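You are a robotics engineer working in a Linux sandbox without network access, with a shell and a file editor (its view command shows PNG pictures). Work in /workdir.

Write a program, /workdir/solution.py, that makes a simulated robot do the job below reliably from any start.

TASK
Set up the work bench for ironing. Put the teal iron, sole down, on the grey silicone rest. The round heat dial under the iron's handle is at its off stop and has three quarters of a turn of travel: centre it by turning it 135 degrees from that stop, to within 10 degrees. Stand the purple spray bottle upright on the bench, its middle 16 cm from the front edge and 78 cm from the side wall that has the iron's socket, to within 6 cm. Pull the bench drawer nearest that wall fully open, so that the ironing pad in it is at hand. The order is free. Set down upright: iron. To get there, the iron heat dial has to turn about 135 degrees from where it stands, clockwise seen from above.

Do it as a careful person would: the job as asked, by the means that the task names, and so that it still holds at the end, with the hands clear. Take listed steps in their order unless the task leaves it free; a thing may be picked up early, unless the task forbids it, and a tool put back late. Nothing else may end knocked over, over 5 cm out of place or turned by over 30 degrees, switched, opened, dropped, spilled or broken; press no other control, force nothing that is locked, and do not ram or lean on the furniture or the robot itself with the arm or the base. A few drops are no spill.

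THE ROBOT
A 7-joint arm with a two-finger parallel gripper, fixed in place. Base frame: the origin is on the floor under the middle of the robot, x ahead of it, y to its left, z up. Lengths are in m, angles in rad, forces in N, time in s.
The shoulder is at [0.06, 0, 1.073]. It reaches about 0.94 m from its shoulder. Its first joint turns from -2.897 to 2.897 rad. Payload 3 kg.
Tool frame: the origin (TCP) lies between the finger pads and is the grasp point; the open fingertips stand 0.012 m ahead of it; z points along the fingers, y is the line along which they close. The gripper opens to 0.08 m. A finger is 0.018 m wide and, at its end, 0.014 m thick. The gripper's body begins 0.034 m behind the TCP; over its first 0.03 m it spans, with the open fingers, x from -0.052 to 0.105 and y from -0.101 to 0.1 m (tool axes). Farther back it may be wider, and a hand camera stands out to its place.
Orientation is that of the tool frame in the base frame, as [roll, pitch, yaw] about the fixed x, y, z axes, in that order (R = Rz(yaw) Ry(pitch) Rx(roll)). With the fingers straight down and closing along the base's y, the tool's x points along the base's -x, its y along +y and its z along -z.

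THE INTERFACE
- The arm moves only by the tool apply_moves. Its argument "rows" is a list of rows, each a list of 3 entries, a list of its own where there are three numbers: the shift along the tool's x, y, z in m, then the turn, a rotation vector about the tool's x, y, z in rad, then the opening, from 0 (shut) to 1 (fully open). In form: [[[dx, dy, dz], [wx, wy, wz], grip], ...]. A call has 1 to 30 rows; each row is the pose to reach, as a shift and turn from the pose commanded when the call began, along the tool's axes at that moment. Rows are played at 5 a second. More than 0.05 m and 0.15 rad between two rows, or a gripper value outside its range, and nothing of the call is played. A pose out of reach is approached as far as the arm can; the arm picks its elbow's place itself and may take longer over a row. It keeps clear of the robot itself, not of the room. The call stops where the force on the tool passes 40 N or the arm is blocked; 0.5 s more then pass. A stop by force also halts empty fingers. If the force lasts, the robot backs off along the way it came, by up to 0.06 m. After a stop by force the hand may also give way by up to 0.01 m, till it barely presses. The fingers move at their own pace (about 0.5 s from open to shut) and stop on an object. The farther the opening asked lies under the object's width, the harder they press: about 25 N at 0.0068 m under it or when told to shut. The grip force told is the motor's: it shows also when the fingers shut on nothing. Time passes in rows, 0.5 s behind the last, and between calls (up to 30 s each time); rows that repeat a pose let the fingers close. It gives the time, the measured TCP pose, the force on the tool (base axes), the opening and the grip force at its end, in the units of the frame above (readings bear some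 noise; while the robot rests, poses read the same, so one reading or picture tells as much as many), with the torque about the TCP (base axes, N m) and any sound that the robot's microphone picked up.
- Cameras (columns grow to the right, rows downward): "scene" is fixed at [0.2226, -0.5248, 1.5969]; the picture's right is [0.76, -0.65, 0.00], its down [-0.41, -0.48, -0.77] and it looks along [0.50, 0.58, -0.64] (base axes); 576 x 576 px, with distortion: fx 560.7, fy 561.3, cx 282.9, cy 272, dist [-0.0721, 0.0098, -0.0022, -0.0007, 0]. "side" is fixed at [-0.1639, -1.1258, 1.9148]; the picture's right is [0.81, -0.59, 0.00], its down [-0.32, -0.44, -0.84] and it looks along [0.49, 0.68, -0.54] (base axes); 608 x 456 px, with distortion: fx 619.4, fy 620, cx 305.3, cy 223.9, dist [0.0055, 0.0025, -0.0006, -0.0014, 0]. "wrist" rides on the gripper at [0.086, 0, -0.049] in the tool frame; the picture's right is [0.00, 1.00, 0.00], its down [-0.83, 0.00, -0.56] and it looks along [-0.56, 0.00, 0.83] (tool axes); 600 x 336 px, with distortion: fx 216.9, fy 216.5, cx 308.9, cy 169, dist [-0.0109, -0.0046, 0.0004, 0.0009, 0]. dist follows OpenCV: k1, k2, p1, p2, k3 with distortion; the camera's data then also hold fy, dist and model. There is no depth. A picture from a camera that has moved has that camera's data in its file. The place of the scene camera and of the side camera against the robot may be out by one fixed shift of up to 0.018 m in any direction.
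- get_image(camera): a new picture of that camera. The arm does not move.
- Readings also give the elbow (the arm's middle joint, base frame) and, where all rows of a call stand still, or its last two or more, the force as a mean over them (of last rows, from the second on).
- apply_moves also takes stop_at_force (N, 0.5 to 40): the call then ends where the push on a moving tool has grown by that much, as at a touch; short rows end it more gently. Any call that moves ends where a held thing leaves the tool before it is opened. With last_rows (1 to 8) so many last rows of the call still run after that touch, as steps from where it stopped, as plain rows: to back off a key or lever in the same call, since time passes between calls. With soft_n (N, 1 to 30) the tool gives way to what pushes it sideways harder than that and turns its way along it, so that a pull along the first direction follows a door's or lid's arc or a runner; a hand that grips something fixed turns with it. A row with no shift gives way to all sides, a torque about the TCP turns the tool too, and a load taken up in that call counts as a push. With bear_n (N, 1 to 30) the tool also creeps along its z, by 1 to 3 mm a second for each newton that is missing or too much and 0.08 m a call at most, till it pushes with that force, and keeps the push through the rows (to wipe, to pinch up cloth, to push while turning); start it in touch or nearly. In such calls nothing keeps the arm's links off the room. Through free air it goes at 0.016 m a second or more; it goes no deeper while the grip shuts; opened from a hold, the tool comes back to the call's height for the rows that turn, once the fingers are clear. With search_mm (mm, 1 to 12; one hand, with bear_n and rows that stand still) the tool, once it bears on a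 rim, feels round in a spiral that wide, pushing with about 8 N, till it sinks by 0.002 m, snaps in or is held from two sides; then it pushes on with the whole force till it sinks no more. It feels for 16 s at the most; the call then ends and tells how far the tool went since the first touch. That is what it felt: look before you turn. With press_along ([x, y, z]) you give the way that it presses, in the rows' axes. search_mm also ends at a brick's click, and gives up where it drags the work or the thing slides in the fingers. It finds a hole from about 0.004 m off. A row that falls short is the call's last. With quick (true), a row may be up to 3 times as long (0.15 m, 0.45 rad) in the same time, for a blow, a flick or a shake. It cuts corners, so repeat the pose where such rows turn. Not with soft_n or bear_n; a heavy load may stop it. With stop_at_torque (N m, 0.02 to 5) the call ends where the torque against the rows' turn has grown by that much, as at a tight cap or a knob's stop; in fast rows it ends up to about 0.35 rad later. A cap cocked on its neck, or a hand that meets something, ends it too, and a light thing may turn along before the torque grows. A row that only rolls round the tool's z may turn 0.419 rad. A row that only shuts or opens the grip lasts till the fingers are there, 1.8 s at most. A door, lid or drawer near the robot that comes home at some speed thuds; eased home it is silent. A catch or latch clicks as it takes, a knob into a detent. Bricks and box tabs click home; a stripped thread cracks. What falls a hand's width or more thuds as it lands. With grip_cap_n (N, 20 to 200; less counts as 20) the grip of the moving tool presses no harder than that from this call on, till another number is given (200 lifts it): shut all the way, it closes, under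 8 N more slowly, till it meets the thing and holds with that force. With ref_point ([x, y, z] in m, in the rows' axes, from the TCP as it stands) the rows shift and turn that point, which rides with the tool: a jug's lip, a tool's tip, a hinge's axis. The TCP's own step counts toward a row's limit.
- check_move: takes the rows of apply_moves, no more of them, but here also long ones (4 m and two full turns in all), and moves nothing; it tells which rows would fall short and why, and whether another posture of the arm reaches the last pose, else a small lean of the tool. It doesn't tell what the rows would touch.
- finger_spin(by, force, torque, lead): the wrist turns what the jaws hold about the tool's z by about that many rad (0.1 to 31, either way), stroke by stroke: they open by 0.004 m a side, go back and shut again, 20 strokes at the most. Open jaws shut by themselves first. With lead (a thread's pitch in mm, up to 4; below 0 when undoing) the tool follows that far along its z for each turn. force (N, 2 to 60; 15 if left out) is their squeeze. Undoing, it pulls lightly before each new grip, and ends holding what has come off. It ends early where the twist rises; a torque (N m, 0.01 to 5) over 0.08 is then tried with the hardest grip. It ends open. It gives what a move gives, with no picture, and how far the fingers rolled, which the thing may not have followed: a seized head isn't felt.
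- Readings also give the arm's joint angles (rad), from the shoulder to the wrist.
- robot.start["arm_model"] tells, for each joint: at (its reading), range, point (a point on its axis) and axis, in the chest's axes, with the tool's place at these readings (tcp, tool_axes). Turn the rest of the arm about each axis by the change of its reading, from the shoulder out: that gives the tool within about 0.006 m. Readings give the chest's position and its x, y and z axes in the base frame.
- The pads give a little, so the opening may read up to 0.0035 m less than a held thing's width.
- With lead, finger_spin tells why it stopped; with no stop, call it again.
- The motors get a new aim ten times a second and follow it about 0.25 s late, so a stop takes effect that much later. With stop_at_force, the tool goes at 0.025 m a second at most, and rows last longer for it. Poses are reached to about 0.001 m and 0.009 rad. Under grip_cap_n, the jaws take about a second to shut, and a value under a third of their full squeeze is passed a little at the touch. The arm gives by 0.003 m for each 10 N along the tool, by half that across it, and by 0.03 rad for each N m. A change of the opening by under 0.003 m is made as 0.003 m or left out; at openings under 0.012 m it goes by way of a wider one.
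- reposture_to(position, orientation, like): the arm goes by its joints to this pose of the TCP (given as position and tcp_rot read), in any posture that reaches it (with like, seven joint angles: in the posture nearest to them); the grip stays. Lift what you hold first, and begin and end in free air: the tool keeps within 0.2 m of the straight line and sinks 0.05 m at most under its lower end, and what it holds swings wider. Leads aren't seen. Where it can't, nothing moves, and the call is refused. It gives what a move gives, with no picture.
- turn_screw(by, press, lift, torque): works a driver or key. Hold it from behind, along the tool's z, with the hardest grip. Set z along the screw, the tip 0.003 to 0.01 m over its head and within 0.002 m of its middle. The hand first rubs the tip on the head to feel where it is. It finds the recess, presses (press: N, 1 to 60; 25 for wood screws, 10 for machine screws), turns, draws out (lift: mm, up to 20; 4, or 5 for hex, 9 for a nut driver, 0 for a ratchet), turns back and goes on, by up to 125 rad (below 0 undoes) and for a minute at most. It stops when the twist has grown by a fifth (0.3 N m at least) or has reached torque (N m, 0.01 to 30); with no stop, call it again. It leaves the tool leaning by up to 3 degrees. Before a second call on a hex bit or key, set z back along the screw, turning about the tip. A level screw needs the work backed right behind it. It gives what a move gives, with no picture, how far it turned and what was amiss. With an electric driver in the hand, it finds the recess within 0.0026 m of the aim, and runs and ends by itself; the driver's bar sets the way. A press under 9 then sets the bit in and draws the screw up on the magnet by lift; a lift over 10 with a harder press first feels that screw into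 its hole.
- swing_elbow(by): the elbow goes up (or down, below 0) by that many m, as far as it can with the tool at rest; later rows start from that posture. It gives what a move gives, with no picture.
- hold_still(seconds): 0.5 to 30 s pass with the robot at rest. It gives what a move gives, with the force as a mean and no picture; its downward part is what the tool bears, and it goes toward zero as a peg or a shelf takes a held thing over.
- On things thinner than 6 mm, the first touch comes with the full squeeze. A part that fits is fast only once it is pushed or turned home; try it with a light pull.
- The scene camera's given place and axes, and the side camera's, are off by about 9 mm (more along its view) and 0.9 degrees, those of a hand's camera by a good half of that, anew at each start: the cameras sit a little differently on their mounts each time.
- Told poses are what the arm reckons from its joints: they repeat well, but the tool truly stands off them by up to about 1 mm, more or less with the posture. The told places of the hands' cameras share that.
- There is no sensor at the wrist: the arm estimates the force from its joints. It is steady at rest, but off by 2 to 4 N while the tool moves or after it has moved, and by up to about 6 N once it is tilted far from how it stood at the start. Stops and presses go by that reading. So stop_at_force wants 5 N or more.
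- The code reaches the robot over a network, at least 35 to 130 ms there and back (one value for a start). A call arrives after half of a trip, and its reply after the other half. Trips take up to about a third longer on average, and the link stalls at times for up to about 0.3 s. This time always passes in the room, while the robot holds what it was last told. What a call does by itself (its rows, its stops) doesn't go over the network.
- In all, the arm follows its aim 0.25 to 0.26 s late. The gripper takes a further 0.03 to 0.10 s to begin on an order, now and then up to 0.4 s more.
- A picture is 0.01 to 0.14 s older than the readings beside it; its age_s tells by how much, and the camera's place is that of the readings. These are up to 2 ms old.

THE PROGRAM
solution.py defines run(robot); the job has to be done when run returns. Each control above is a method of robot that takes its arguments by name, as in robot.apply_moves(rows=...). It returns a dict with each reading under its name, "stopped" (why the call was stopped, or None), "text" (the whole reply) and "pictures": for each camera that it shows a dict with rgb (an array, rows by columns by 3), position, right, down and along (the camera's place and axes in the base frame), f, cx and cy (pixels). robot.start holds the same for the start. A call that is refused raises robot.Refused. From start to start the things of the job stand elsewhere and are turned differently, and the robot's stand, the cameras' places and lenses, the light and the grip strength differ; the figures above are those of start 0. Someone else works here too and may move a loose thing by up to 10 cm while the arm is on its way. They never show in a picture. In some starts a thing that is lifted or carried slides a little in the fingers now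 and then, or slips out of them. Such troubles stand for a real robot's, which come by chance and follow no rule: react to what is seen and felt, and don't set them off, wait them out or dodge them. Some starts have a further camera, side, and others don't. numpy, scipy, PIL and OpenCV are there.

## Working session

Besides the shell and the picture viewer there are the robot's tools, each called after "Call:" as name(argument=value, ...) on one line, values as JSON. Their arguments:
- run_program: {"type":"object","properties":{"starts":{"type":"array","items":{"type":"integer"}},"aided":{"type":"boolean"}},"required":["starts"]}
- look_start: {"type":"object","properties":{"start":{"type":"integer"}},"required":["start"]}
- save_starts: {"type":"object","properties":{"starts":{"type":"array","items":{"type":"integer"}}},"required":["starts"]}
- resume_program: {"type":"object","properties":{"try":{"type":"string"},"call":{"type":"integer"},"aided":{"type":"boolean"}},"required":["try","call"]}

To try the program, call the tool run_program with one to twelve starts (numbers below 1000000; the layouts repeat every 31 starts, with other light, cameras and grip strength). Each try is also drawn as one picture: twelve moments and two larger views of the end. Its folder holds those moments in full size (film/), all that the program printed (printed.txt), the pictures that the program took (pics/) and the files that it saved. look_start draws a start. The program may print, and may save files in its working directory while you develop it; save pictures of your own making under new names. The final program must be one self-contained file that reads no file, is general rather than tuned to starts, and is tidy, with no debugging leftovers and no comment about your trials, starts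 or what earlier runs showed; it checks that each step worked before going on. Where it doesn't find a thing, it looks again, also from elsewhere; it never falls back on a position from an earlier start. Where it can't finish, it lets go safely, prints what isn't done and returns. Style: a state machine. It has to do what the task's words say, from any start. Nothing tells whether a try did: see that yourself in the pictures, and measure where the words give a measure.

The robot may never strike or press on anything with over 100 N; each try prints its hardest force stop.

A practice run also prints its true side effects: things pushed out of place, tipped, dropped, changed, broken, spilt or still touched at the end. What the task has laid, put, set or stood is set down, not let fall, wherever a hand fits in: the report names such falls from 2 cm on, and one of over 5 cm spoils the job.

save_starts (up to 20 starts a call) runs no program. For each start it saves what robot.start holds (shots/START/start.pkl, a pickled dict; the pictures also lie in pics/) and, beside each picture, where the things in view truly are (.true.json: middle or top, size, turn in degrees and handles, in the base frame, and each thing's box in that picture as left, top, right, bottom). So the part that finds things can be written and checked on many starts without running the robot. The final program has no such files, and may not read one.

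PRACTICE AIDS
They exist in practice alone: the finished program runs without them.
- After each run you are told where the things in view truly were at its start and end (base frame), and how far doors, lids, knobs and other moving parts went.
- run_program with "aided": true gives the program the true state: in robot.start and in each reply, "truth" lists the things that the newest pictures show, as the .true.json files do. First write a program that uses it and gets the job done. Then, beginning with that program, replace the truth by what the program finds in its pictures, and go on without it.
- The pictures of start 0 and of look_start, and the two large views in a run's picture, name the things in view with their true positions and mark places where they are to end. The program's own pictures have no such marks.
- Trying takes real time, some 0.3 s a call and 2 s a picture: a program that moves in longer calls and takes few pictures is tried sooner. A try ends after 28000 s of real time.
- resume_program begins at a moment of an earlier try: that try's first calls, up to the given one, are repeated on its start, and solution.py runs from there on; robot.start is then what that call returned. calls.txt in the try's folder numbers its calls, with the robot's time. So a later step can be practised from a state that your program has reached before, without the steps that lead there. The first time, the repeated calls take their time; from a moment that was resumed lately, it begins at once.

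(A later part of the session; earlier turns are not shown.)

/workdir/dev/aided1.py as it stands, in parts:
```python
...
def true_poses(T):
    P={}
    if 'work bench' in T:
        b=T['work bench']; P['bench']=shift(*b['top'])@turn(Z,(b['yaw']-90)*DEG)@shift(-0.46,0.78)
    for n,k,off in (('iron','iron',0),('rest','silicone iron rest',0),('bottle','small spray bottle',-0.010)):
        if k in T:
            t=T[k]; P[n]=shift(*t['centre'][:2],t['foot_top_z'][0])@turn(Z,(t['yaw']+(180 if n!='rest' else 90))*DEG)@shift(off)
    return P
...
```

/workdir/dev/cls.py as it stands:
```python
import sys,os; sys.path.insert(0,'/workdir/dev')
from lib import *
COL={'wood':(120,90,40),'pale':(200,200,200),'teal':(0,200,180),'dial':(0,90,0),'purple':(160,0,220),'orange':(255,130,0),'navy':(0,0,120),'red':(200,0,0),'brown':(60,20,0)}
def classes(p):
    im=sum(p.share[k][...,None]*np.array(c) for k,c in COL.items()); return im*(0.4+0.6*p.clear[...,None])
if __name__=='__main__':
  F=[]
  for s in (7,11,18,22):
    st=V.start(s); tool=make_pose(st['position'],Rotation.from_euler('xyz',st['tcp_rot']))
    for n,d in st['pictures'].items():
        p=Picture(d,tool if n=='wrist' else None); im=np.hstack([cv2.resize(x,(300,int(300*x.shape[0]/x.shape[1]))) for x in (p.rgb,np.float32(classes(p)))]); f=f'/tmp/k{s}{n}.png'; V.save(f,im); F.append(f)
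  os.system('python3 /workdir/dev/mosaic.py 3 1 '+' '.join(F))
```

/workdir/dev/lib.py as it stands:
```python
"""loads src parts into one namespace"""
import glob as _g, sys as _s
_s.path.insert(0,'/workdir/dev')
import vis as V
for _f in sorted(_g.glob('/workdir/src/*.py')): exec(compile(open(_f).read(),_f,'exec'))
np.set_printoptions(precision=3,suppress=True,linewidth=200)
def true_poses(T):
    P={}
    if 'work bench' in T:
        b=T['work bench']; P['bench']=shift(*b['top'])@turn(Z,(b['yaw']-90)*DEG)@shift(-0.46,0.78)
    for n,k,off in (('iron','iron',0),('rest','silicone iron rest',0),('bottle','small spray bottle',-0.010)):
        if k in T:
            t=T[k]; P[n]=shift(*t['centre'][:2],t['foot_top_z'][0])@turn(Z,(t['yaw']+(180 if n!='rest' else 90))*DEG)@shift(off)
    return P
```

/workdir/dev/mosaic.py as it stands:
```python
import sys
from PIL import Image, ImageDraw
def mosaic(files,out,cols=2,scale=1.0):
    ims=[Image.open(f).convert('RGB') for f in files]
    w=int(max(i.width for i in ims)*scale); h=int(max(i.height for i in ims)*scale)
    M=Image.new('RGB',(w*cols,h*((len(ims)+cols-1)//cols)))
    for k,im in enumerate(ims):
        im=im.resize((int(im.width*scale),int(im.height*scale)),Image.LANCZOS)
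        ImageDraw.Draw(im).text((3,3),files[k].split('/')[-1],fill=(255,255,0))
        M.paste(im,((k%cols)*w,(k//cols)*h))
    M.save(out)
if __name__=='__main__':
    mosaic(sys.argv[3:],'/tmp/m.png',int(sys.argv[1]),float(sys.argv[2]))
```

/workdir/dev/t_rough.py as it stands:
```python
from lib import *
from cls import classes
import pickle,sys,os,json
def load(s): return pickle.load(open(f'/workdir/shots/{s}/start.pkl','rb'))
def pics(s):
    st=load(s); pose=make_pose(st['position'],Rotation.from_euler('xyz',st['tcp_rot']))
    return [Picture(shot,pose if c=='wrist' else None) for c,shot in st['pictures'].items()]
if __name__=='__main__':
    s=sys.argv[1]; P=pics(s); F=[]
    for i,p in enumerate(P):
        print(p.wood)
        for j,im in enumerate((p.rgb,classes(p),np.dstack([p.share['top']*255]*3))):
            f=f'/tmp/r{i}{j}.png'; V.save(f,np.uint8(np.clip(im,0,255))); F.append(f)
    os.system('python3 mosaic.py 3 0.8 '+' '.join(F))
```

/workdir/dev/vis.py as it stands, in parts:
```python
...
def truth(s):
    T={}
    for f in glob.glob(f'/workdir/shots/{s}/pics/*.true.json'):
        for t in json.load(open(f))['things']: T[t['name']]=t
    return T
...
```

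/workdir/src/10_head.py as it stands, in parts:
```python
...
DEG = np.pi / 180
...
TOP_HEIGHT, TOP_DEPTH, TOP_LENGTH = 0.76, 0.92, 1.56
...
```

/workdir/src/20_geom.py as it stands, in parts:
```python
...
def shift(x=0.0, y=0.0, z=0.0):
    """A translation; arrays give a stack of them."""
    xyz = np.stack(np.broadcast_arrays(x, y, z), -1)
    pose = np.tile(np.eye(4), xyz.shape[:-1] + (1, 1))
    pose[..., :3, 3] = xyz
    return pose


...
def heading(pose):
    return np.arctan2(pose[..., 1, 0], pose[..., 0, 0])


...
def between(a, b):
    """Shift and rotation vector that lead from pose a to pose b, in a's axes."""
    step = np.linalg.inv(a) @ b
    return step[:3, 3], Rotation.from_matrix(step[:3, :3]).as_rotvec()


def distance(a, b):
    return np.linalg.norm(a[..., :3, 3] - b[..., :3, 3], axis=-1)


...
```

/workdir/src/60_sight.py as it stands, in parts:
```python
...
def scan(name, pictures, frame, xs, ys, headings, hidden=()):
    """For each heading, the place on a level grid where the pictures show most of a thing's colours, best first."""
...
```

View /tmp/m.png

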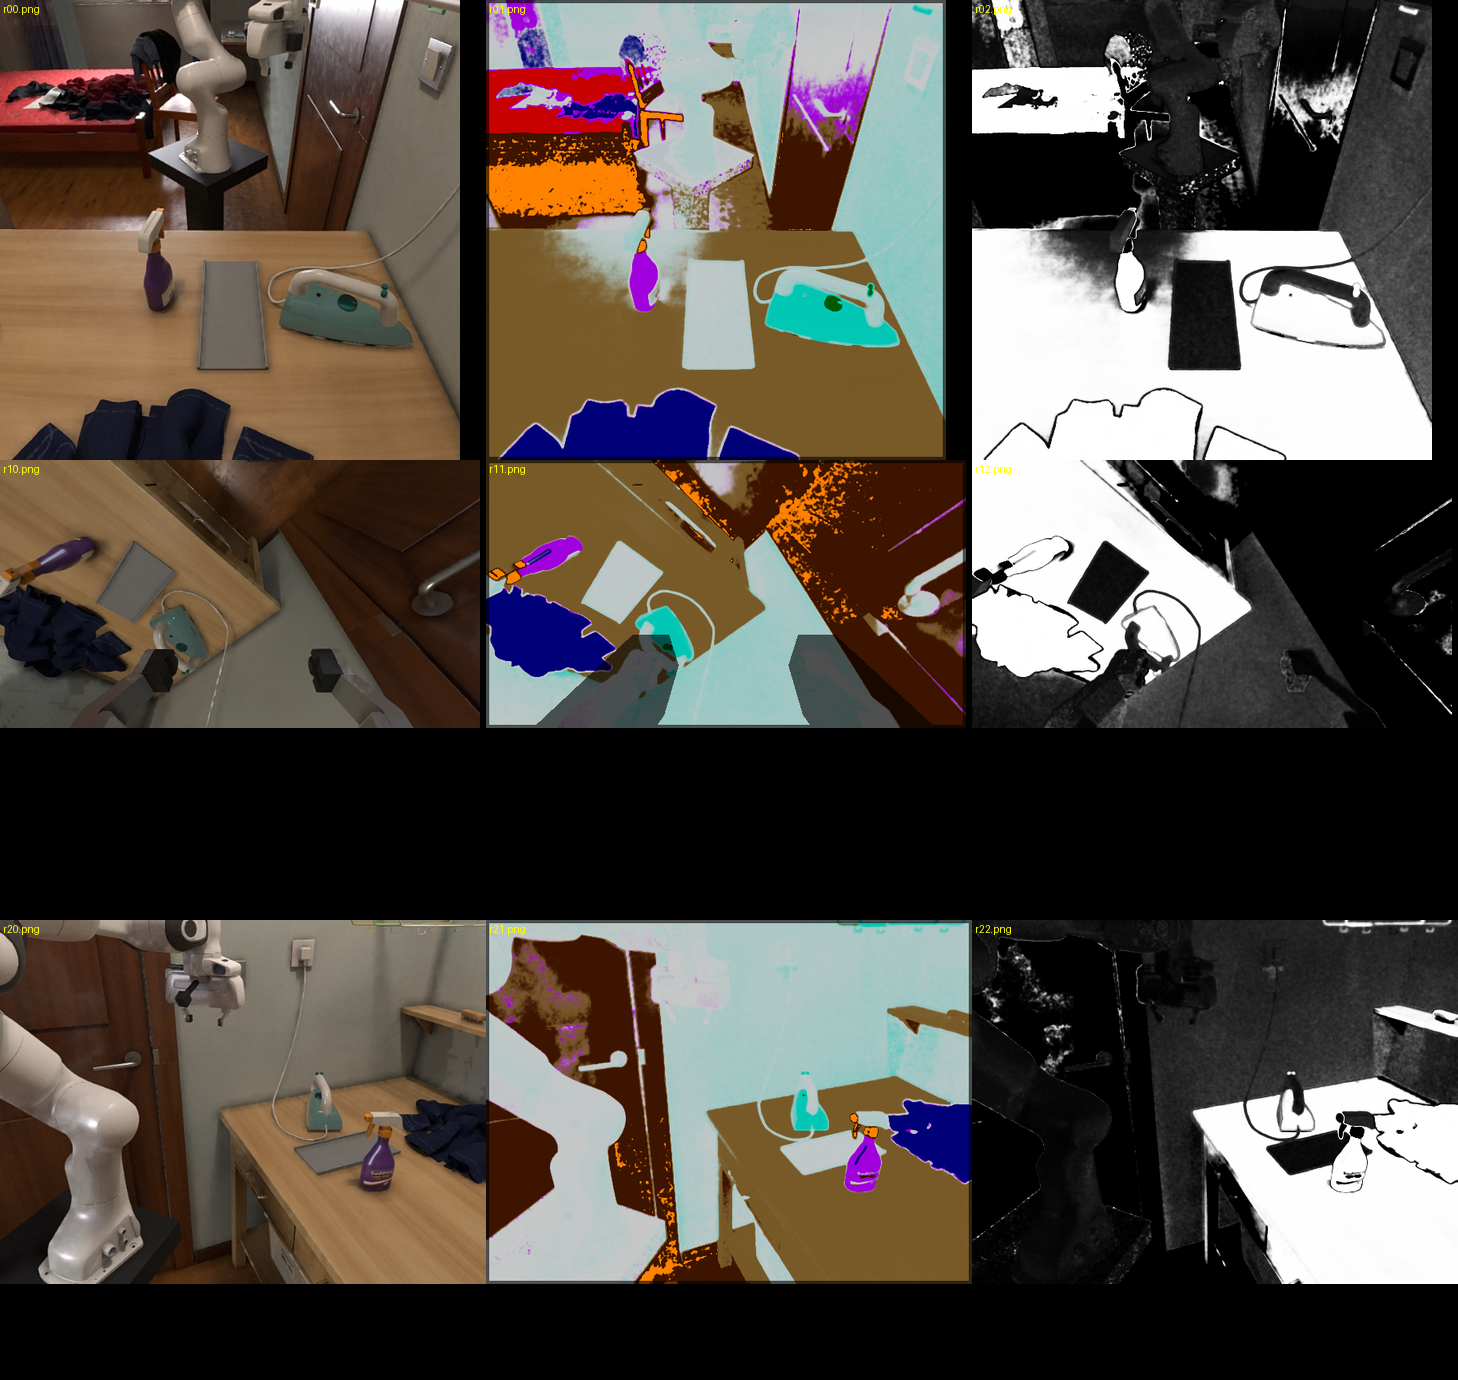

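```bash
cd /workdir/dev; cat > t_rough2.py <<'E'
from t_rough import *
import time
for s in sys.argv[1:]:
    P=pics(s); T=true_poses(V.truth(s)); 
    if 'bench' not in T: T=true_poses(V.truth(int(s)%31))
    out=[]
    for xs,ys in ((np.arange(-1.3,1.5,0.025),)*2,(np.arange(0,1.2,0.025),np.arange(-0.5,1.3,0.025))):
        R=scan('bench',P,shift(z=TOP_HEIGHT),xs,ys,np.arange(-90,91,3)*DEG)
        sc,p=R[0]; far=next((a for a,b in R if distance(b,p)>0.15 or abs(heading(b)-heading(p))>0.3),0)
        w,sp=between(T['bench'],p); out.append('%.2f/%.2f err %.3f %.3f %.1f'%(sc,far,w[0],w[1],sp[2]/DEG))
    print(s,len(P),' | '.join(out),' robot in bench',between(T['bench'],np.eye(4))[0][:2])
E
python3 t_rough2.py 109 $(seq 0 39)
```

```text
109 3 0.33/0.31 err -1.832 -0.810 -3.0 | 0.32/0.23 err -0.011 -0.015 0.0  robot in bench [-0.471 -0.51 ]
0 3 0.41/0.34 err -0.020 -0.010 3.0 | 0.41/0.34 err -0.020 -0.010 3.0  robot in bench [-0.62 -0.46]
1 3 0.41/0.33 err -0.045 -0.010 3.0 | 0.41/0.33 err -0.045 -0.010 3.0  robot in bench [-0.42 -0.66]
2 3 0.53/0.40 err 0.005 0.040 0.0 | 0.53/0.40 err 0.005 0.040 0.0  robot in bench [-0.52 -0.66]
3 3 0.37/0.30 err 0.005 0.015 0.0 | 0.37/0.30 err 0.005 0.015 0.0  robot in bench [-0.47 -0.61]
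4 3 0.34/0.33 err -0.037 -0.024 3.0 | 0.34/0.33 err -0.037 -0.024 3.0  robot in bench [-0.32 -0.66]
5 3 0.37/0.29 err -0.031 0.089 0.0 | 0.37/0.29 err -0.031 0.089 0.0  robot in bench [-0.42  -0.759]
6 3 0.43/0.34 err 0.005 -0.010 0.0 | 0.43/0.34 err 0.005 -0.010 0.0  robot in bench [-0.32 -0.66]
7 3 0.38/0.28 err 0.030 -0.010 0.0 | 0.38/0.28 err 0.030 -0.010 0.0  robot in bench [-0.62 -0.46]
8 3 0.50/0.34 err 0.005 0.015 0.0 | 0.50/0.34 err 0.005 0.015 0.0  robot in bench [-0.52 -0.66]
9 3 0.45/0.34 err 0.005 -0.010 0.0 | 0.45/0.34 err 0.005 -0.010 0.0  robot in bench [-0.32 -0.76]
10 3 0.42/0.32 err -0.020 -0.010 0.0 | 0.42/0.32 err -0.020 -0.010 0.0  robot in bench [-0.47 -0.61]
11 3 0.36/0.26 err -0.013 -0.041 0.0 | 0.36/0.26 err -0.013 -0.041 0.0  robot in bench [-0.42 -0.66]
12 3 0.43/0.32 err 0.002 -0.021 0.0 | 0.43/0.32 err 0.002 -0.021 0.0  robot in bench [-0.369 -0.71 ]
13 3 0.35/0.30 err 0.001 -0.014 0.0 | 0.35/0.30 err 0.001 -0.014 0.0  robot in bench [-0.37 -0.81]
14 3 0.54/0.43 err -0.005 0.015 0.0 | 0.54/0.43 err -0.005 0.015 0.0  robot in bench [-0.27 -0.71]
15 3 0.40/0.30 err -0.017 -0.002 0.0 | 0.40/0.30 err -0.017 -0.002 0.0  robot in bench [-0.37  -0.709]
16 3 0.34/0.28 err -0.011 -0.015 0.0 | 0.34/0.24 err -0.011 -0.015 0.0  robot in bench [-0.471 -0.51 ]
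17 3 0.35/0.29 err -0.007 -0.027 0.0 | 0.35/0.29 err -0.007 -0.027 0.0  robot in bench [-0.52 -0.61]
18 3 0.40/0.33 err -0.020 -0.010 0.0 | 0.40/0.33 err -0.020 -0.010 0.0  robot in bench [-0.42 -0.76]
19 3 0.38/0.31 err -0.011 -0.023 0.0 | 0.38/0.31 err -0.011 -0.023 0.0  robot in bench [-0.471 -0.66 ]
20 3 0.45/0.37 err -0.045 -0.035 3.0 | 0.45/0.37 err -0.045 -0.035 3.0  robot in bench [-0.32 -0.76]
21 3 0.39/0.28 err 0.030 0.015 -3.0 | 0.39/0.28 err 0.030 0.015 -3.0  robot in bench [-0.32 -0.86]
22 3 0.42/0.30 err -0.020 -0.035 3.0 | 0.42/0.30 err -0.020 -0.035 3.0  robot in bench [-0.32 -0.76]
23 3 0.50/0.42 err 0.005 -0.010 0.0 | 0.50/0.42 err 0.005 -0.010 0.0  robot in bench [-0.32 -0.76]
24 3 0.33/0.28 err 0.030 -0.010 0.0 | 0.33/0.28 err 0.030 -0.010 0.0  robot in bench [-0.57 -0.51]
25 3 0.38/0.29 err -0.002 -0.011 0.0 | 0.38/0.29 err -0.002 -0.011 0.0  robot in bench [-0.32 -0.86]
26 3 0.44/0.33 err 0.005 0.015 0.0 | 0.44/0.33 err 0.005 0.015 0.0  robot in bench [-0.42 -0.66]
27 3 0.31/0.26 err -0.007 -0.006 0.0 | 0.31/0.24 err -0.007 -0.006 0.0  robot in bench [-0.52 -0.66]
28 3 0.32/0.26 err -0.004 -0.015 0.0 | 0.32/0.25 err -0.004 -0.015 0.0  robot in bench [-0.57 -0.51]
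29 3 0.42/0.30 err 0.005 -0.010 0.0 | 0.42/0.30 err 0.005 -0.010 0.0  robot in bench [-0.32 -0.66]
30 3 0.44/0.32 err 0.030 -0.010 0.0 | 0.44/0.32 err 0.030 -0.010 0.0  robot in bench [-0.37 -0.71]
31 3 0.42/0.32 err 0.005 0.015 0.0 | 0.42/0.32 err 0.005 0.015 0.0  robot in bench [-0.62 -0.46]
32 3 0.38/0.32 err 0.005 -0.010 0.0 | 0.38/0.32 err 0.005 -0.010 0.0  robot in bench [-0.42 -0.66]
33 3 0.46/0.35 err 0.005 0.015 0.0 | 0.46/0.35 err 0.005 0.015 0.0  robot in bench [-0.52 -0.66]
34 3 0.42/0.34 err 0.005 -0.010 0.0 | 0.42/0.34 err 0.005 -0.010 0.0  robot in bench [-0.47 -0.61]
35 3 0.47/0.37 err -0.019 -0.006 0.0 | 0.47/0.37 err -0.019 -0.006 0.0  robot in bench [-0.32 -0.66]
36 3 0.28/0.16 err 0.004 0.018 0.0 | 0.28/0.16 err 0.004 0.018 0.0  robot in bench [-0.42  -0.759]
37 3 0.42/0.36 err 0.005 -0.010 0.0 | 0.42/0.36 err 0.005 -0.010 0.0  robot in bench [-0.32 -0.66]
38 3 0.45/0.33 err 0.005 0.040 0.0 | 0.45/0.33 err 0.005 0.040 0.0  robot in bench [-0.62 -0.46]
39 3 0.35/0.30 err 0.005 -0.060 0.0 | 0.35/0.30 err 0.005 -0.060 0.0  robot in bench [-0.52 -0.66]
```

```bash
cd /workdir; for s in 117 121; do echo "--- $s"; awk '/== drawer 1/{f=1} f' runs/012_start$s/out.txt | cut -c1-190 | grep -v "  pic" | head -75; done; cat dev/feas2.py
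```

```text
--- 117
 172.5 == drawer 1
 172.5   route 3 direct 3.0 len 3.0 [-0.243  0.934  0.389  0.958 -0.093  1.288 -1.696] [ 0.381  0.13   0.001  2.571 -0.15   0.336  0.403]
 183.8   drawer 2.7755575615628914e-17
 183.8   plan None
 183.8   plan [ 0.03  -0.012 -0.601  0.005 -0.171  0.008]
 186.4   grip 0.035 0.0347
 195.0   move {'step': 0.004, 'stop_at_force': 10} (-0.007 -0.319 -0.105 -124.1) F [-2.1, 0.4, -1.6] w 0.0347  
 196.3   grip 0 0.0099
 198.1   move {'step': 0.003, 'stop_at_force': 30} (-0.016 -0.319 -0.106 -123.9) F [14.8, 1.3, -3.4] w 0.0099  
 207.2   move {'step': 0.02, 'stop_at_force': 10} (-0.227 -0.319 -0.105 -134.2) F [14.3, 0.0, -5.7] w 0.0099  
 209.0   grip 0.035 0.0349
 210.2   move {'step': 0.02} (-0.269 -0.283 -0.104 -134.7) F [-0.6, -2.0, -1.0] w 0.0349  
 210.2 == drawer 2
 210.2   route None direct 2.0 None [ 0.998  1.182  0.264  2.028 -1.241  1.789  1.707] [ 0.255  0.139  0.557  2.586 -0.359  0.795  1.394]
 210.2   route None direct 2.0 None [ 0.998  1.182  0.264  2.028 -1.241  1.789  1.707] [ 0.255  0.139  0.557  2.586 -0.359  0.795  1.394]
 210.2   RECOVER no free way for the arm | time: 210.2 position: [0.3003, 0.2256, 0.6558] tcp_rot: [-1.568, 0.005, -2.349] contact_force: [-0.6, -2.0, -1.0] ft_torque: [-0.05, 0.17, 0.43] gr
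 215.0   move {'step': 0.005, 'stop_at_force': 12} (-0.272 -0.313 -0.156 -134.7) F [-2.3, 1.0, -1.7] w 0.0349  
 215.0 == drawer 3
 215.0   route None direct 2.2 None [ 1.011  1.325  0.218  1.955 -1.267  1.74   1.763] [-0.535  0.723  1.327  2.652 -1.303  1.175  1.559]
 215.0   route None direct 2.2 None [ 1.011  1.325  0.218  1.955 -1.267  1.74   1.763] [-0.535  0.723  1.327  2.652 -1.303  1.175  1.559]
 215.0   RECOVER no free way for the arm | time: 215.0 position: [0.2979, 0.1959, 0.6036] tcp_rot: [-1.567, 0.007, -2.349] contact_force: [-2.3, 1.0, -1.7] ft_torque: [-0.03, 0.1, 0.46] grip
 220.0   move {'step': 0.005, 'stop_at_force': 12} (-0.281 -0.295 -0.213 -134.7) F [0.0, -1.1, -1.5] w 0.0349  
 220.0 == drawer 4
 220.0   route None direct 2.4 None [ 1.054  1.504  0.218  1.733 -1.269  1.758  1.73 ] [ 0.011  0.116  0.803  2.577 -0.31   0.824  1.493]
 220.0   route None direct 2.4 None [ 1.054  1.504  0.218  1.733 -1.269  1.758  1.73 ] [ 0.011  0.116  0.803  2.577 -0.31   0.824  1.493]
 220.0   RECOVER no free way for the arm | time: 220.0 position: [0.2889, 0.2133, 0.5467] tcp_rot: [-1.567, 0.007, -2.349] contact_force: [0.0, -1.1, -1.5] ft_torque: [-0.04, 0.01, 0.37] gri
 225.0   move {'step': 0.005, 'stop_at_force': 12} (-0.320 -0.301 -0.258 -134.7) F [-0.8, -1.5, -3.9] w 0.0349  
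 225.0 == drawer 5
 225.0   route None direct 4.0 None [ 1.121  1.653  0.239  1.595 -1.23   1.766  1.754] [ 0.731  0.712 -1.018  2.62   1.315  1.626 -0.666]
 225.0   route None direct 4.0 None [ 1.121  1.653  0.239  1.595 -1.23   1.766  1.754] [ 0.731  0.712 -1.018  2.62   1.315  1.626 -0.666]
 225.0   RECOVER no free way for the arm | time: 225.0 position: [0.2496, 0.2075, 0.5022] tcp_rot: [-1.567, 0.005, -2.349] contact_force: [-0.8, -1.5, -3.9] ft_torque: [0.03, -0.12, 0.47] gr
 230.0   move {'step': 0.005, 'stop_at_force': 12} (-0.262 -0.288 -0.262 -134.8) F [-0.4, -1.6, -2.2] w 0.0349  
 230.0 == drawer 6
 230.0   route None direct 2.5 None [ 1.091  1.653  0.171  1.522 -1.276  1.728  1.66 ] [-0.278  0.405  1.031  2.58  -0.867  0.868  1.707]
 230.0   route None direct 2.5 None [ 1.091  1.653  0.171  1.522 -1.276  1.728  1.66 ] [-0.278  0.405  1.031  2.58  -0.867  0.868  1.707]
 230.0   RECOVER no free way for the arm | time: 230.0 position: [0.307, 0.2209, 0.498] tcp_rot: [-1.568, 0.005, -2.351] contact_force: [-0.4, -1.6, -2.2] ft_torque: [-0.14, 0.03, 0.28] grip
 234.8   move {'step': 0.005, 'stop_at_force': 12} (-0.310 -0.307 -0.231 -134.7) F [-0.4, -1.6, -3.4] w 0.0349  
 234.8 == drawer 7
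 234.8   route None direct 2.1 None [ 1.107  1.557  0.22   1.714 -1.223  1.74   1.77 ] [ 0.993  0.688  0.802  2.582 -1.179  1.715  0.169]
 234.8   route None direct 2.1 None [ 1.107  1.557  0.22   1.714 -1.223  1.74   1.77 ] [ 0.993  0.688  0.802  2.582 -1.179  1.715  0.169]
 234.8   RECOVER no free way for the arm | time: 234.8 position: [0.2597, 0.2013, 0.5295] tcp_rot: [-1.567, 0.007, -2.349] contact_force: [-0.4, -1.6, -3.4] ft_torque: [-0.23, 0.18, 0.29] gr
 239.8   move {'step': 0.005, 'stop_at_force': 12} (-0.275 -0.295 -0.279 -134.7) F [0.2, -1.3, -1.8] w 0.0349  
 239.8 == drawer 8
 239.8   route None direct 3.9 None [ 1.121  1.705  0.166  1.478 -1.253  1.717  1.67 ] [ 0.219  0.825 -0.762  2.553  1.261  1.757 -0.706]
 239.8   route None direct 3.9 None [ 1.121  1.705  0.166  1.478 -1.253  1.717  1.67 ] [ 0.219  0.825 -0.762  2.553  1.261  1.757 -0.706]
 239.8   RECOVER no free way for the arm | time: 239.8 position: [0.294, 0.2129, 0.4808] tcp_rot: [-1.567, 0.007, -2.349] contact_force: [0.2, -1.3, -1.8] ft_torque: [0.05, 0.08, 0.26] grip_
 244.8   move {'step': 0.005, 'stop_at_force': 12} (-0.301 -0.305 -0.226 -134.7) F [-0.2, -1.3, -1.4] w 0.0349  
 244.8 == review 1
 244.8   route None direct 2.7 None [ 1.098  1.538  0.213  1.724 -1.23   1.737  1.759] [ 0.151  0.382 -0.339  1.386  0.147  1.537  0.177]
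 244.8   route None direct 2.7 None [ 1.098  1.538  0.213  1.724 -1.23   1.737  1.759] [ 0.151  0.382 -0.339  1.386  0.147  1.537  0.177]
 244.8   RECOVER no free way for the arm | time: 244.8 position: [0.2685, 0.2033, 0.5345] tcp_rot: [-1.567, 0.007, -2.349] contact_force: [-0.2, -1.3, -1.4] ft_torque: [-0.09, 0.26, 0.19] gr
 250.0   move {'step': 0.005, 'stop_at_force': 12} (-0.324 -0.296 -0.281 -134.7) F [-0.5, -2.9, -1.3] w 0.0349  
 250.0 == review 2
 250.0   route None direct 2.9 None [ 1.211  1.714  0.188  1.494 -1.162  1.719  1.712] [-0.168  0.389  0.047  1.337 -0.059  1.569 -0.215]
 250.0   route None direct 2.9 None [ 1.211  1.714  0.188  1.494 -1.162  1.719  1.712] [-0.168  0.389  0.047  1.337 -0.059  1.569 -0.215]
 250.0   RECOVER no free way for the arm | time: 250.0 position: [0.2455, 0.2127, 0.4795] tcp_rot: [-1.567, 0.005, -2.349] contact_force: [-0.5, -2.9, -1.3] ft_torque: [0.08, 0.21, 0.34] gri
 254.8   move {'step': 0.005, 'stop_at_force': 12} (-0.278 -0.299 -0.243 -134.7) F [-2.5, -1.8, -3.9] w 0.0349  
 254.8 == review 3
 254.8   route None direct 2.9 None [ 1.152  1.576  0.136  1.642 -1.201  1.674  1.698] [-0.232  0.358  0.114  1.381 -0.073  1.545 -0.222]
 254.8   route None direct 2.9 None [ 1.152  1.576  0.136  1.642 -1.201  1.674  1.698] [-0.232  0.358  0.114  1.381 -0.073  1.545 -0.222]
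 254.8   RECOVER no free way for the arm | time: 254.8 position: [0.2919, 0.2092, 0.5174] tcp_rot: [-1.567, 0.005, -2.349] contact_force: [-2.5, -1.8, -3.9] ft_torque: [-0.24, 0.01, 0.35] gr
 260.0   move {'step': 0.005, 'stop_at_force': 12} (-0.321 -0.293 -0.285 -134.7) F [-0.5, -0.2, -2.5] w 0.0349  
 260.0 end {'orient': 1, 'survey': 1, 'bottle': 2, 'iron': 2, 'dial': 3, 'drawer': 9, 'review': 4} {'drawer': 'no free way for the arm'} [ -0.7  -1.1   4.3 -11.3   7.1   3.7]
--- 121
 153.0 == drawer 1
 153.0   route 3 direct 3.6 len 4.7 [-0.888  0.833  0.162  1.117  0.131  1.124 -1.677] [ 0.691  0.528 -0.686  2.569 -1.827  0.68   0.103]
 166.6   drawer 0.0020000000000000295
 166.6   plan [ 1.164  0.063 -0.412  0.131 -0.169  0.024]
 168.9   grip 0.035 0.035
 168.9   route 3 direct 2.7 len 2.7 [ 0.66   0.513 -0.658  2.573 -1.836  0.698  0.103] [-0.406  1.141  0.293  2.095 -2.22   1.771 -1.696]
 180.0   move {'step': 0.004, 'stop_at_force': 10} (-0.009 -0.303 -0.104 66.5) F [0.2, 0.7, -3.8] w 0.035  
 182.2   grip 0 0.0099
 183.9   move {'step': 0.003, 'stop_at_force': 30} (-0.017 -0.304 -0.105 66.4) F [15.1, -10.3, -12.7] w 0.01  
 185.3   move {'step': 0.02, 'stop_at_force': 10} (-0.028 -0.302 -0.103 66.4) F [-2.3, 3.9, -3.5] w 0.0 stopped in row 1: the force on the tool changed by as much as was aske 
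 187.8   grip 0.035 0.035
 189.0   move {'step': 0.02} (-0.072 -0.283 -0.101 66.4) F [0.3, 0.0, -1.7] w 0.035  
 189.0 == drawer 2
 194.9   grip 0.08 0.0801
 194.9   drawer 0.0030000000000000304
 194.9   plan [ 1.205  0.098 -0.439  0.059 -0.14   0.022]
 196.9   grip 0.035 0.0355
 196.9   route 3 direct 1.9 len 1.9 [-0.974  0.86   0.878  2.585 -2.147  1.658 -0.164] [-0.336  1.104  0.24   2.092 -2.137  1.685 -1.692]
 204.8   move {'step': 0.004, 'stop_at_force': 10} (-0.010 -0.306 -0.105 64.8) F [1.6, -0.1, -1.9] w 0.0355  
 206.1   grip 0 0.0099
 207.9   move {'step': 0.003, 'stop_at_force': 30} (-0.019 -0.307 -0.105 65.0) F [12.3, -11.1, -2.7] w 0.0099  
 209.1   move {'step': 0.02, 'stop_at_force': 10} (-0.028 -0.307 -0.104 64.9) F [-3.9, 3.6, -1.4] w 0.0099 stopped in row 1: the force on the tool changed by as much as was aske 
 210.9   grip 0.035 0.0348
 212.0   move {'step': 0.02} (-0.071 -0.285 -0.100 64.9) F [1.2, -0.1, -1.9] w 0.0348  
 212.0 == drawer 3
 212.0   route 3 direct 1.8 len 1.9 [-0.323  1.1    0.248  2.124 -2.115  1.705 -1.67 ] [-0.17   0.447  0.155  2.58  -1.901  1.051 -0.172]
 218.3   grip 0.08 0.0796
 218.3   drawer 0.008000000000000035
 218.3   plan [ 1.943  0.098 -0.436  0.168 -0.144  0.025]
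 220.7   grip 0.035 0.035
 220.7   route 3 direct 1.9 len 1.9 [-0.157  0.445  0.141  2.58  -1.901  1.042 -0.168] [-0.356  1.11   0.266  2.1   -2.147  1.71  -1.698]
 228.6   move {'step': 0.004, 'stop_at_force': 10} (-0.016 -0.302 -0.105 65.1) F [1.2, -0.8, -3.8] w 0.035  
 229.9   grip 0 0.0099
 231.5   move {'step': 0.003, 'stop_at_force': 30} (-0.024 -0.303 -0.105 65.2) F [12.3, -11.4, -4.0] w 0.01  
 232.9   move {'step': 0.02, 'stop_at_force': 10} (-0.043 -0.303 -0.105 64.8) F [0.0, -0.1, -4.0] w 0.0 stopped in row 2: the held thing left the tool; the commanded pose is  
 234.3   grip 0.035 0.035
 235.4   move {'step': 0.02} (-0.088 -0.281 -0.100 64.8) F [0.9, -1.1, -3.8] w 0.035  
 235.4 == drawer 4
 241.5   grip 0.08 0.0799
 241.5   drawer 0.011000000000000038
 241.5   plan [ 1.273  0.234 -0.316  0.002 -0.243  0.025]
 243.6   grip 0.035 0.0352
 251.3   move {'step': 0.004, 'stop_at_force': 10} (-0.018 -0.302 -0.105 72.6) F [1.1, -0.2, -3.3] w 0.0352  
 252.7   grip 0 0.0099
 254.4   move {'step': 0.003, 'stop_at_force': 30} (-0.025 -0.303 -0.104 72.6) F [13.2, -10.7, -2.6] w 0.01  
 255.7   move {'step': 0.02, 'stop_at_force': 10} (-0.055 -0.301 -0.105 71.6) F [1.6, 0.8, -1.5] w 0.0 stopped in row 2: the held thing left the tool; the commanded pose is  
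 257.0   grip 0.035 0.035
 258.3   move {'step': 0.02} (-0.101 -0.286 -0.094 71.5) F [0.6, -1.9, -1.6] w 0.035  
 258.3 == drawer 5
 264.1   grip 0.08 0.0796
 264.1   drawer 0.016000000000000042
 264.1   plan [ 1.488  0.177 -0.492  0.111 -0.075  0.024]
 266.1   grip 0.035 0.0352
 273.5   move {'step': 0.004, 'stop_at_force': 10} (-0.023 -0.303 -0.105 62.3) F [1.8, -1.0, -3.8] w 0.0352  
 274.9   grip 0 0.0099
 276.6   move {'step': 0.003, 'stop_at_force': 30} (-0.031 -0.304 -0.104 62.3) F [14.2, -11.2, -2.2] w 0.01  
 278.1   move {'step': 0.02, 'stop_at_force': 10} (-0.064 -0.302 -0.106 61.7) F [1.9, -0.1, -3.2] w 0.0 stopped in row 2: the held thing left the tool; the commanded pose is  
 279.4   grip 0.035 0.035
 280.6   move {'step': 0.02} (-0.108 -0.278 -0.097 61.7) F [1.7, -1.2, -3.3] w 0.035  
 280.6 == drawer 6
 280.6   route 3 direct 3.4 len 3.4 [-0.379  1.072  0.353  2.187 -2.035  1.717 -1.724] [-0.725  0.042  0.442  2.588 -0.517  0.599  0.857]
 290.5   grip 0.08 0.0796
 290.5   drawer 0.023000000000000048
 290.5   plan [ 1.182  0.294 -0.454  0.226 -0.122  0.01 ]
 292.6   grip 0.035 0.0348
 292.6   route 3 direct 3.3 len 3.3 [-0.728  0.042  0.443  2.588 -0.511  0.602  0.852] [ 0.01   0.951 -0.082  2.184 -1.925  1.242 -1.686]
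 304.2   move {'step': 0.004, 'stop_at_force': 10} (-0.030 -0.317 -0.105 65.0) F [2.5, 0.6, -3.3] w 0.0348  
 305.5   grip 0 0.0099
 307.1   move {'step': 0.003, 'stop_at_force': 30} (-0.037 -0.318 -0.104 65.1) F [14.2, -10.7, -3.4] w 0.0099  
 312.7   move {'step': 0.02, 'stop_at_force': 10} (-0.159 -0.318 -0.103 62.8) F [-7.4, 4.3, -0.6] w 0.0099 stopped in row 9: the force on the tool changed by as much as was aske 
 314.5   grip 0.035 0.0348
 315.6   move {'step': 0.02} (-0.195 -0.294 -0.086 62.8) F [1.5, -1.1, -3.0] w 0.0348  
 315.6 == drawer 7
 315.6   route 3 direct 3.7 len 3.7 [ 0.117  0.869  0.033  2.395 -1.717  1.281 -1.637] [ 1.134 -0.841 -1.553  2.612 -1.102  1.122  0.95 ]
 325.5   grip 0.08 0.0801
from lib import *
import time
seen=set()
for s in range(31):
    st=V.start(s); A=Arm(st); S=Scene(); S.poses.update(true_poses(V.truth(s))); B=S.poses['bench']; key=tuple(B[:2,3].round(2))
    if key in seen: continue
    seen.add(key); S.poses['iron']=S.poses['rest']; q=np.array(st['joint angles']); out=[]
    for end in (0.35,0.22,0.17,0.1):
        p=A.search(*S.pull_drawer(end),q,0.035); out.append('%.2f:%s'%(end,'-' if p is None else '%.3f'%A.gaps(p.joints,STAND+[S.wall()],0.035).min()))
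    S.pulled=0.22; p=A.search(*S.hook_drawer(),q,0)
    blk=[x for x in np.arange(0,0.34,0.005) if (setattr(S,'pulled',x) or S.stand_blocks_drawer())]
    print(s,key,round(heading(B)/DEG),out,'hook',p and (p.choice,A.gaps(p.joints,[S.wall()],0).min().round(3)),'blocked from',blk[:1])
```

```bash
cd /workdir; for d in runs/011_* runs/012_*; do echo "$d: $(awk '/== drawer 1/{f=1} f' $d/out.txt | grep -E "plan \[|'stop_at_force': 30|'step': 0.02, 'stop" | head -3 | sed -E "s/^ *[0-9.]+ +//; s/move \{[^}]*\}//; s/stopped in row/S/; s/: the force.*//" | tr '\n' ' ' | cut -c1-230)"; done; sed -n 1,6p runs/012_start121/calls.txt | cut -c1-200; grep -c . runs/012_start121/calls.txt; awk -F' ' '{print}' runs/012_start121/calls.txt | sed -n '108,135p' | cut -c1-120
```

```text
runs/011_start62: plan [ 0.039  0.127 -0.624  0.25  -0.163  0.012]  (-0.266 -0.315 -0.103 -133.2) F [13.3, -4.8, 6.9] w 0.01   
runs/011_start64: plan [ 1.854 -0.018 -0.187 -0.    -0.02   0.001]  (-0.338 -0.327 -0.105 78.3) F [2.6, 0.4, 1.5] w 0.0097 S 23 
runs/011_start65: plan [ 1.841 -0.079 -0.41   0.009  0.008 -0.003]  (-0.336 -0.330 -0.105 66.7) F [1.0, 2.1, 4.1] w 0.0098 S 23 
runs/011_start67: plan [ 1.806  0.006  0.021 -0.003  0.01   0.003]  (-0.338 -0.324 -0.105 91.3) F [-1.3, 1.9, -1.8] w 0.0097 S 23 
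runs/011_start69: plan [ 0.38   0.145 -0.562  0.231 -0.211  0.002]  (-0.267 -0.324 -0.104 -129.7) F [8.2, 0.2, -0.8] w 0.0099   
runs/011_start70: plan [ 1.229  0.008 -0.185 -0.006 -0.035  0.008]  (-0.336 -0.320 -0.104 77.9) F [-0.1, 0.8, -0.3] w 0.0099 S 23 
runs/012_start100: plan [ 0.591  0.07  -0.579  0.203 -0.238  0.003]  (-0.021 -0.324 -0.105 -123.3) F [8.6, -0.8, 4.3] w 0.0099    (-0.199 -0.323 -0.104 -132.9) F [-4.6, 0.1, 9.5] w 0.01 S 14 
runs/012_start103: plan [ 1.223 -0.009 -0.383  0.     0.009  0.006]  (-0.017 -0.321 -0.105 68.3) F [9.4, 1.6, -1.0] w 0.01    (-0.336 -0.321 -0.105 68.5) F [1.0, -2.1, -0.7] w 0.01 S 23 
runs/012_start106: plan [ 1.156 -0.019  0.049  0.026  0.006 -0.004]  (-0.015 -0.331 -0.105 92.7) F [12.7, -7.7, -4.1] w 0.0099    (-0.336 -0.331 -0.105 93.0) F [4.4, -2.3, -0.1] w 0.0099 S 23 
runs/012_start109: 
runs/012_start110: plan [ 0.052 -0.072 -0.425 -0.017 -0.133  0.012]  (-0.015 -0.315 -0.105 -114.2) F [12.1, -7.4, -1.4] w 0.0098    (-0.335 -0.315 -0.105 -121.2) F [1.2, -3.2, -1.5] w 0.0098 S 23 
runs/012_start112: plan [ 1.686  0.012 -0.253 -0.055 -0.04   0.01 ]  (-0.017 -0.318 -0.106 75.5) F [7.6, -4.7, -0.9] w 0.0098    (-0.337 -0.318 -0.106 73.4) F [-3.7, -2.5, 0.9] w 0.0098 S 23 
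runs/012_start114: plan [ 0.    -0.006  0.21   0.043  0.144 -0.001]  (-0.019 -0.328 -0.105 -78.0) F [8.5, 0.5, -1.5] w 0.01    (-0.339 -0.329 -0.105 -70.4) F [2.2, -2.9, -2.3] w 0.01 S 23 
runs/012_start117: plan [ 0.03  -0.012 -0.601  0.005 -0.171  0.008]  (-0.016 -0.319 -0.106 -123.9) F [14.8, 1.3, -3.4] w 0.0099    (-0.227 -0.319 -0.105 -134.2) F [14.3, 0.0, -5.7] w 0.0099   
runs/012_start118: plan [ 1.298 -0.001  0.009  0.035 -0.01   0.003]  (-0.016 -0.324 -0.105 90.6) F [15.5, -7.6, -7.7] w 0.0099    (-0.339 -0.324 -0.105 89.8) F [-0.1, 2.5, -0.1] w 0.0099 S 23 
runs/012_start120: plan [ 1.56  -0.023 -0.313  0.052 -0.093  0.006]  (-0.018 -0.322 -0.105 72.2) F [8.4, -10.2, 0.5] w 0.01    (-0.338 -0.321 -0.105 67.2) F [-2.3, -6.2, 0.0] w 0.01 S 23 
runs/012_start121: plan [ 1.164  0.063 -0.412  0.131 -0.169  0.024]  (-0.017 -0.304 -0.105 66.4) F [15.1, -10.3, -12.7] w 0.01    (-0.028 -0.302 -0.103 66.4) F [-2.3, 3.9, -3.5] w 0.0 S 1 
runs/012_start93: plan [ 0.445  0.003 -0.707  0.093 -0.218 -0.015]  (-0.020 -0.342 -0.105 -130.2) F [13.8, -0.4, -1.8] w 0.0099    (-0.231 -0.341 -0.105 -142.7) F [3.8, -3.6, -2.0] w 0.0 S 15: the held thing left the tool; the commanded pose is  
1 2.6 s reposture_to
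2 4.1 s reposture_to
3 5.6 s reposture_to
4 5.6 s get_image
5 7.3 s reposture_to
6 7.4 s get_image
212
108 191.9 s reposture_to
109 193.3 s reposture_to
110 194.9 s apply_moves
111 194.9 s get_image
112 196.9 s apply_moves
113 198.7 s reposture_to
114 200.1 s reposture_to
115 201.6 s reposture_to
116 204.8 s apply_moves
117 206.1 s apply_moves
118 207.9 s apply_moves
119 209.1 s apply_moves
120 210.9 s apply_moves
121 212.0 s apply_moves
122 213.9 s reposture_to
123 215.3 s reposture_to
124 216.8 s reposture_to
125 218.3 s apply_moves
126 218.5 s get_image
127 220.7 s apply_moves
128 222.5 s reposture_to
129 223.9 s reposture_to
130 225.4 s reposture_to
131 228.6 s apply_moves
132 229.9 s apply_moves
133 231.5 s apply_moves
134 232.9 s apply_moves
135 234.3 s apply_moves
```

```bash
cd /workdir; cat dev/dial.py; python3 dev/dial.py runs/012_* runs/011_* 2>&1 | cut -c1-420
```

```text
import sys,re,glob,numpy as np
for f in sys.argv[1:]:
    out=[]; prev=None
    for l in open(f+'/out.txt'):
        if 'pointer' in l: out.append('['+l.split()[-1]+']')
        m=re.search(r"move (\{.*\}) \((\S+) (\S+) (\S+) (\S+)\) F (\[.*\])",l)
        if m:
            p=np.array([float(m.group(i)) for i in (2,3,4)]); a=np.radians(float(m.group(5)))
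            if 'bear_n' in m.group(1): d=p-prev; out.append('%.0f(z%.0f F%.0f)'%(np.hypot(*d[:2])*1000,p[2]*1000,np.linalg.norm(eval(m.group(6)))))
            prev=p
    print(f[-12:],*out)
012_start100 [-0.0] 13(z98 F14) 15(z98 F15) 16(z97 F18) [75.2] 8(z98 F13) 11(z98 F13) [98.2] 11(z97 F14) [97.7] 10(z98 F14) [89.2] 14(z98 F12) [117.8] 5(z98 F13) [125.5] 3(z98 F11) [128.1]
012_start103 [0.2] 15(z99 F10) 17(z99 F11) 14(z99 F11) [129.1] 2(z99 F12) [129.6] 1(z99 F9) [129.5]
012_start106 [-0.3] 15(z97 F10) 16(z97 F13) 15(z97 F11) [131.6]
012_start109
012_start110 [358.8] 15(z98 F11) 17(z98 F11) 15(z98 F11) [130.4] 1(z99 F10) [132.1]
012_start112 [-0.5] 14(z97 F10) 16(z97 F12) 17(z97 F10) [134.0]
012_start114 [0.8] 15(z99 F10) 16(z99 F10) 15(z99 F9) [134.5]
012_start117 [0.2] 16(z100 F12) 15(z100 F12) 15(z100 F13) [126.3] 3(z100 F13) [132.7]
012_start118 [358.9] 15(z98 F9) 17(z98 F10) 15(z99 F10) [128.4] 1(z99 F10) [129.4] 1(z99 F10) [130.2]
012_start120 [0.1] 15(z98 F10) 16(z98 F10) 15(z98 F10) [101.5] 12(z98 F9) [130.7]
012_start121 [0.4] 15(z98 F12) 15(z99 F11) 15(z98 F12) [134.8]
/012_start93 [0.4] 14(z98 F17) 15(z97 F17) 16(z97 F18) [58.9] 10(z98 F16) 12(z98 F17) [100.7] 10(z98 F14) [122.9] 4(z97 F11) [130.3]
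/011_start62 [1.2] 14(z98 F12) 14(z98 F9) 17(z98 F12) [85.7] 17(z98 F12) [135.7]
/011_start64 [1.3] 13(z98 F11) 17(z97 F12) 15(z98 F11) [136.3]
/011_start65 [1.6] 13(z98 F12) 16(z98 F13) 16(z98 F12) [131.1]
/011_start67 [0.9] 15(z98 F9) 16(z98 F11) 15(z98 F10) [133.9]
/011_start69 [0.1] 13(z99 F13) 14(z98 F13) 19(z98 F11) [130.7]
/011_start70 [-1.5] 15(z98 F10) 15(z98 F11) 16(z99 F12) [136.1]
```

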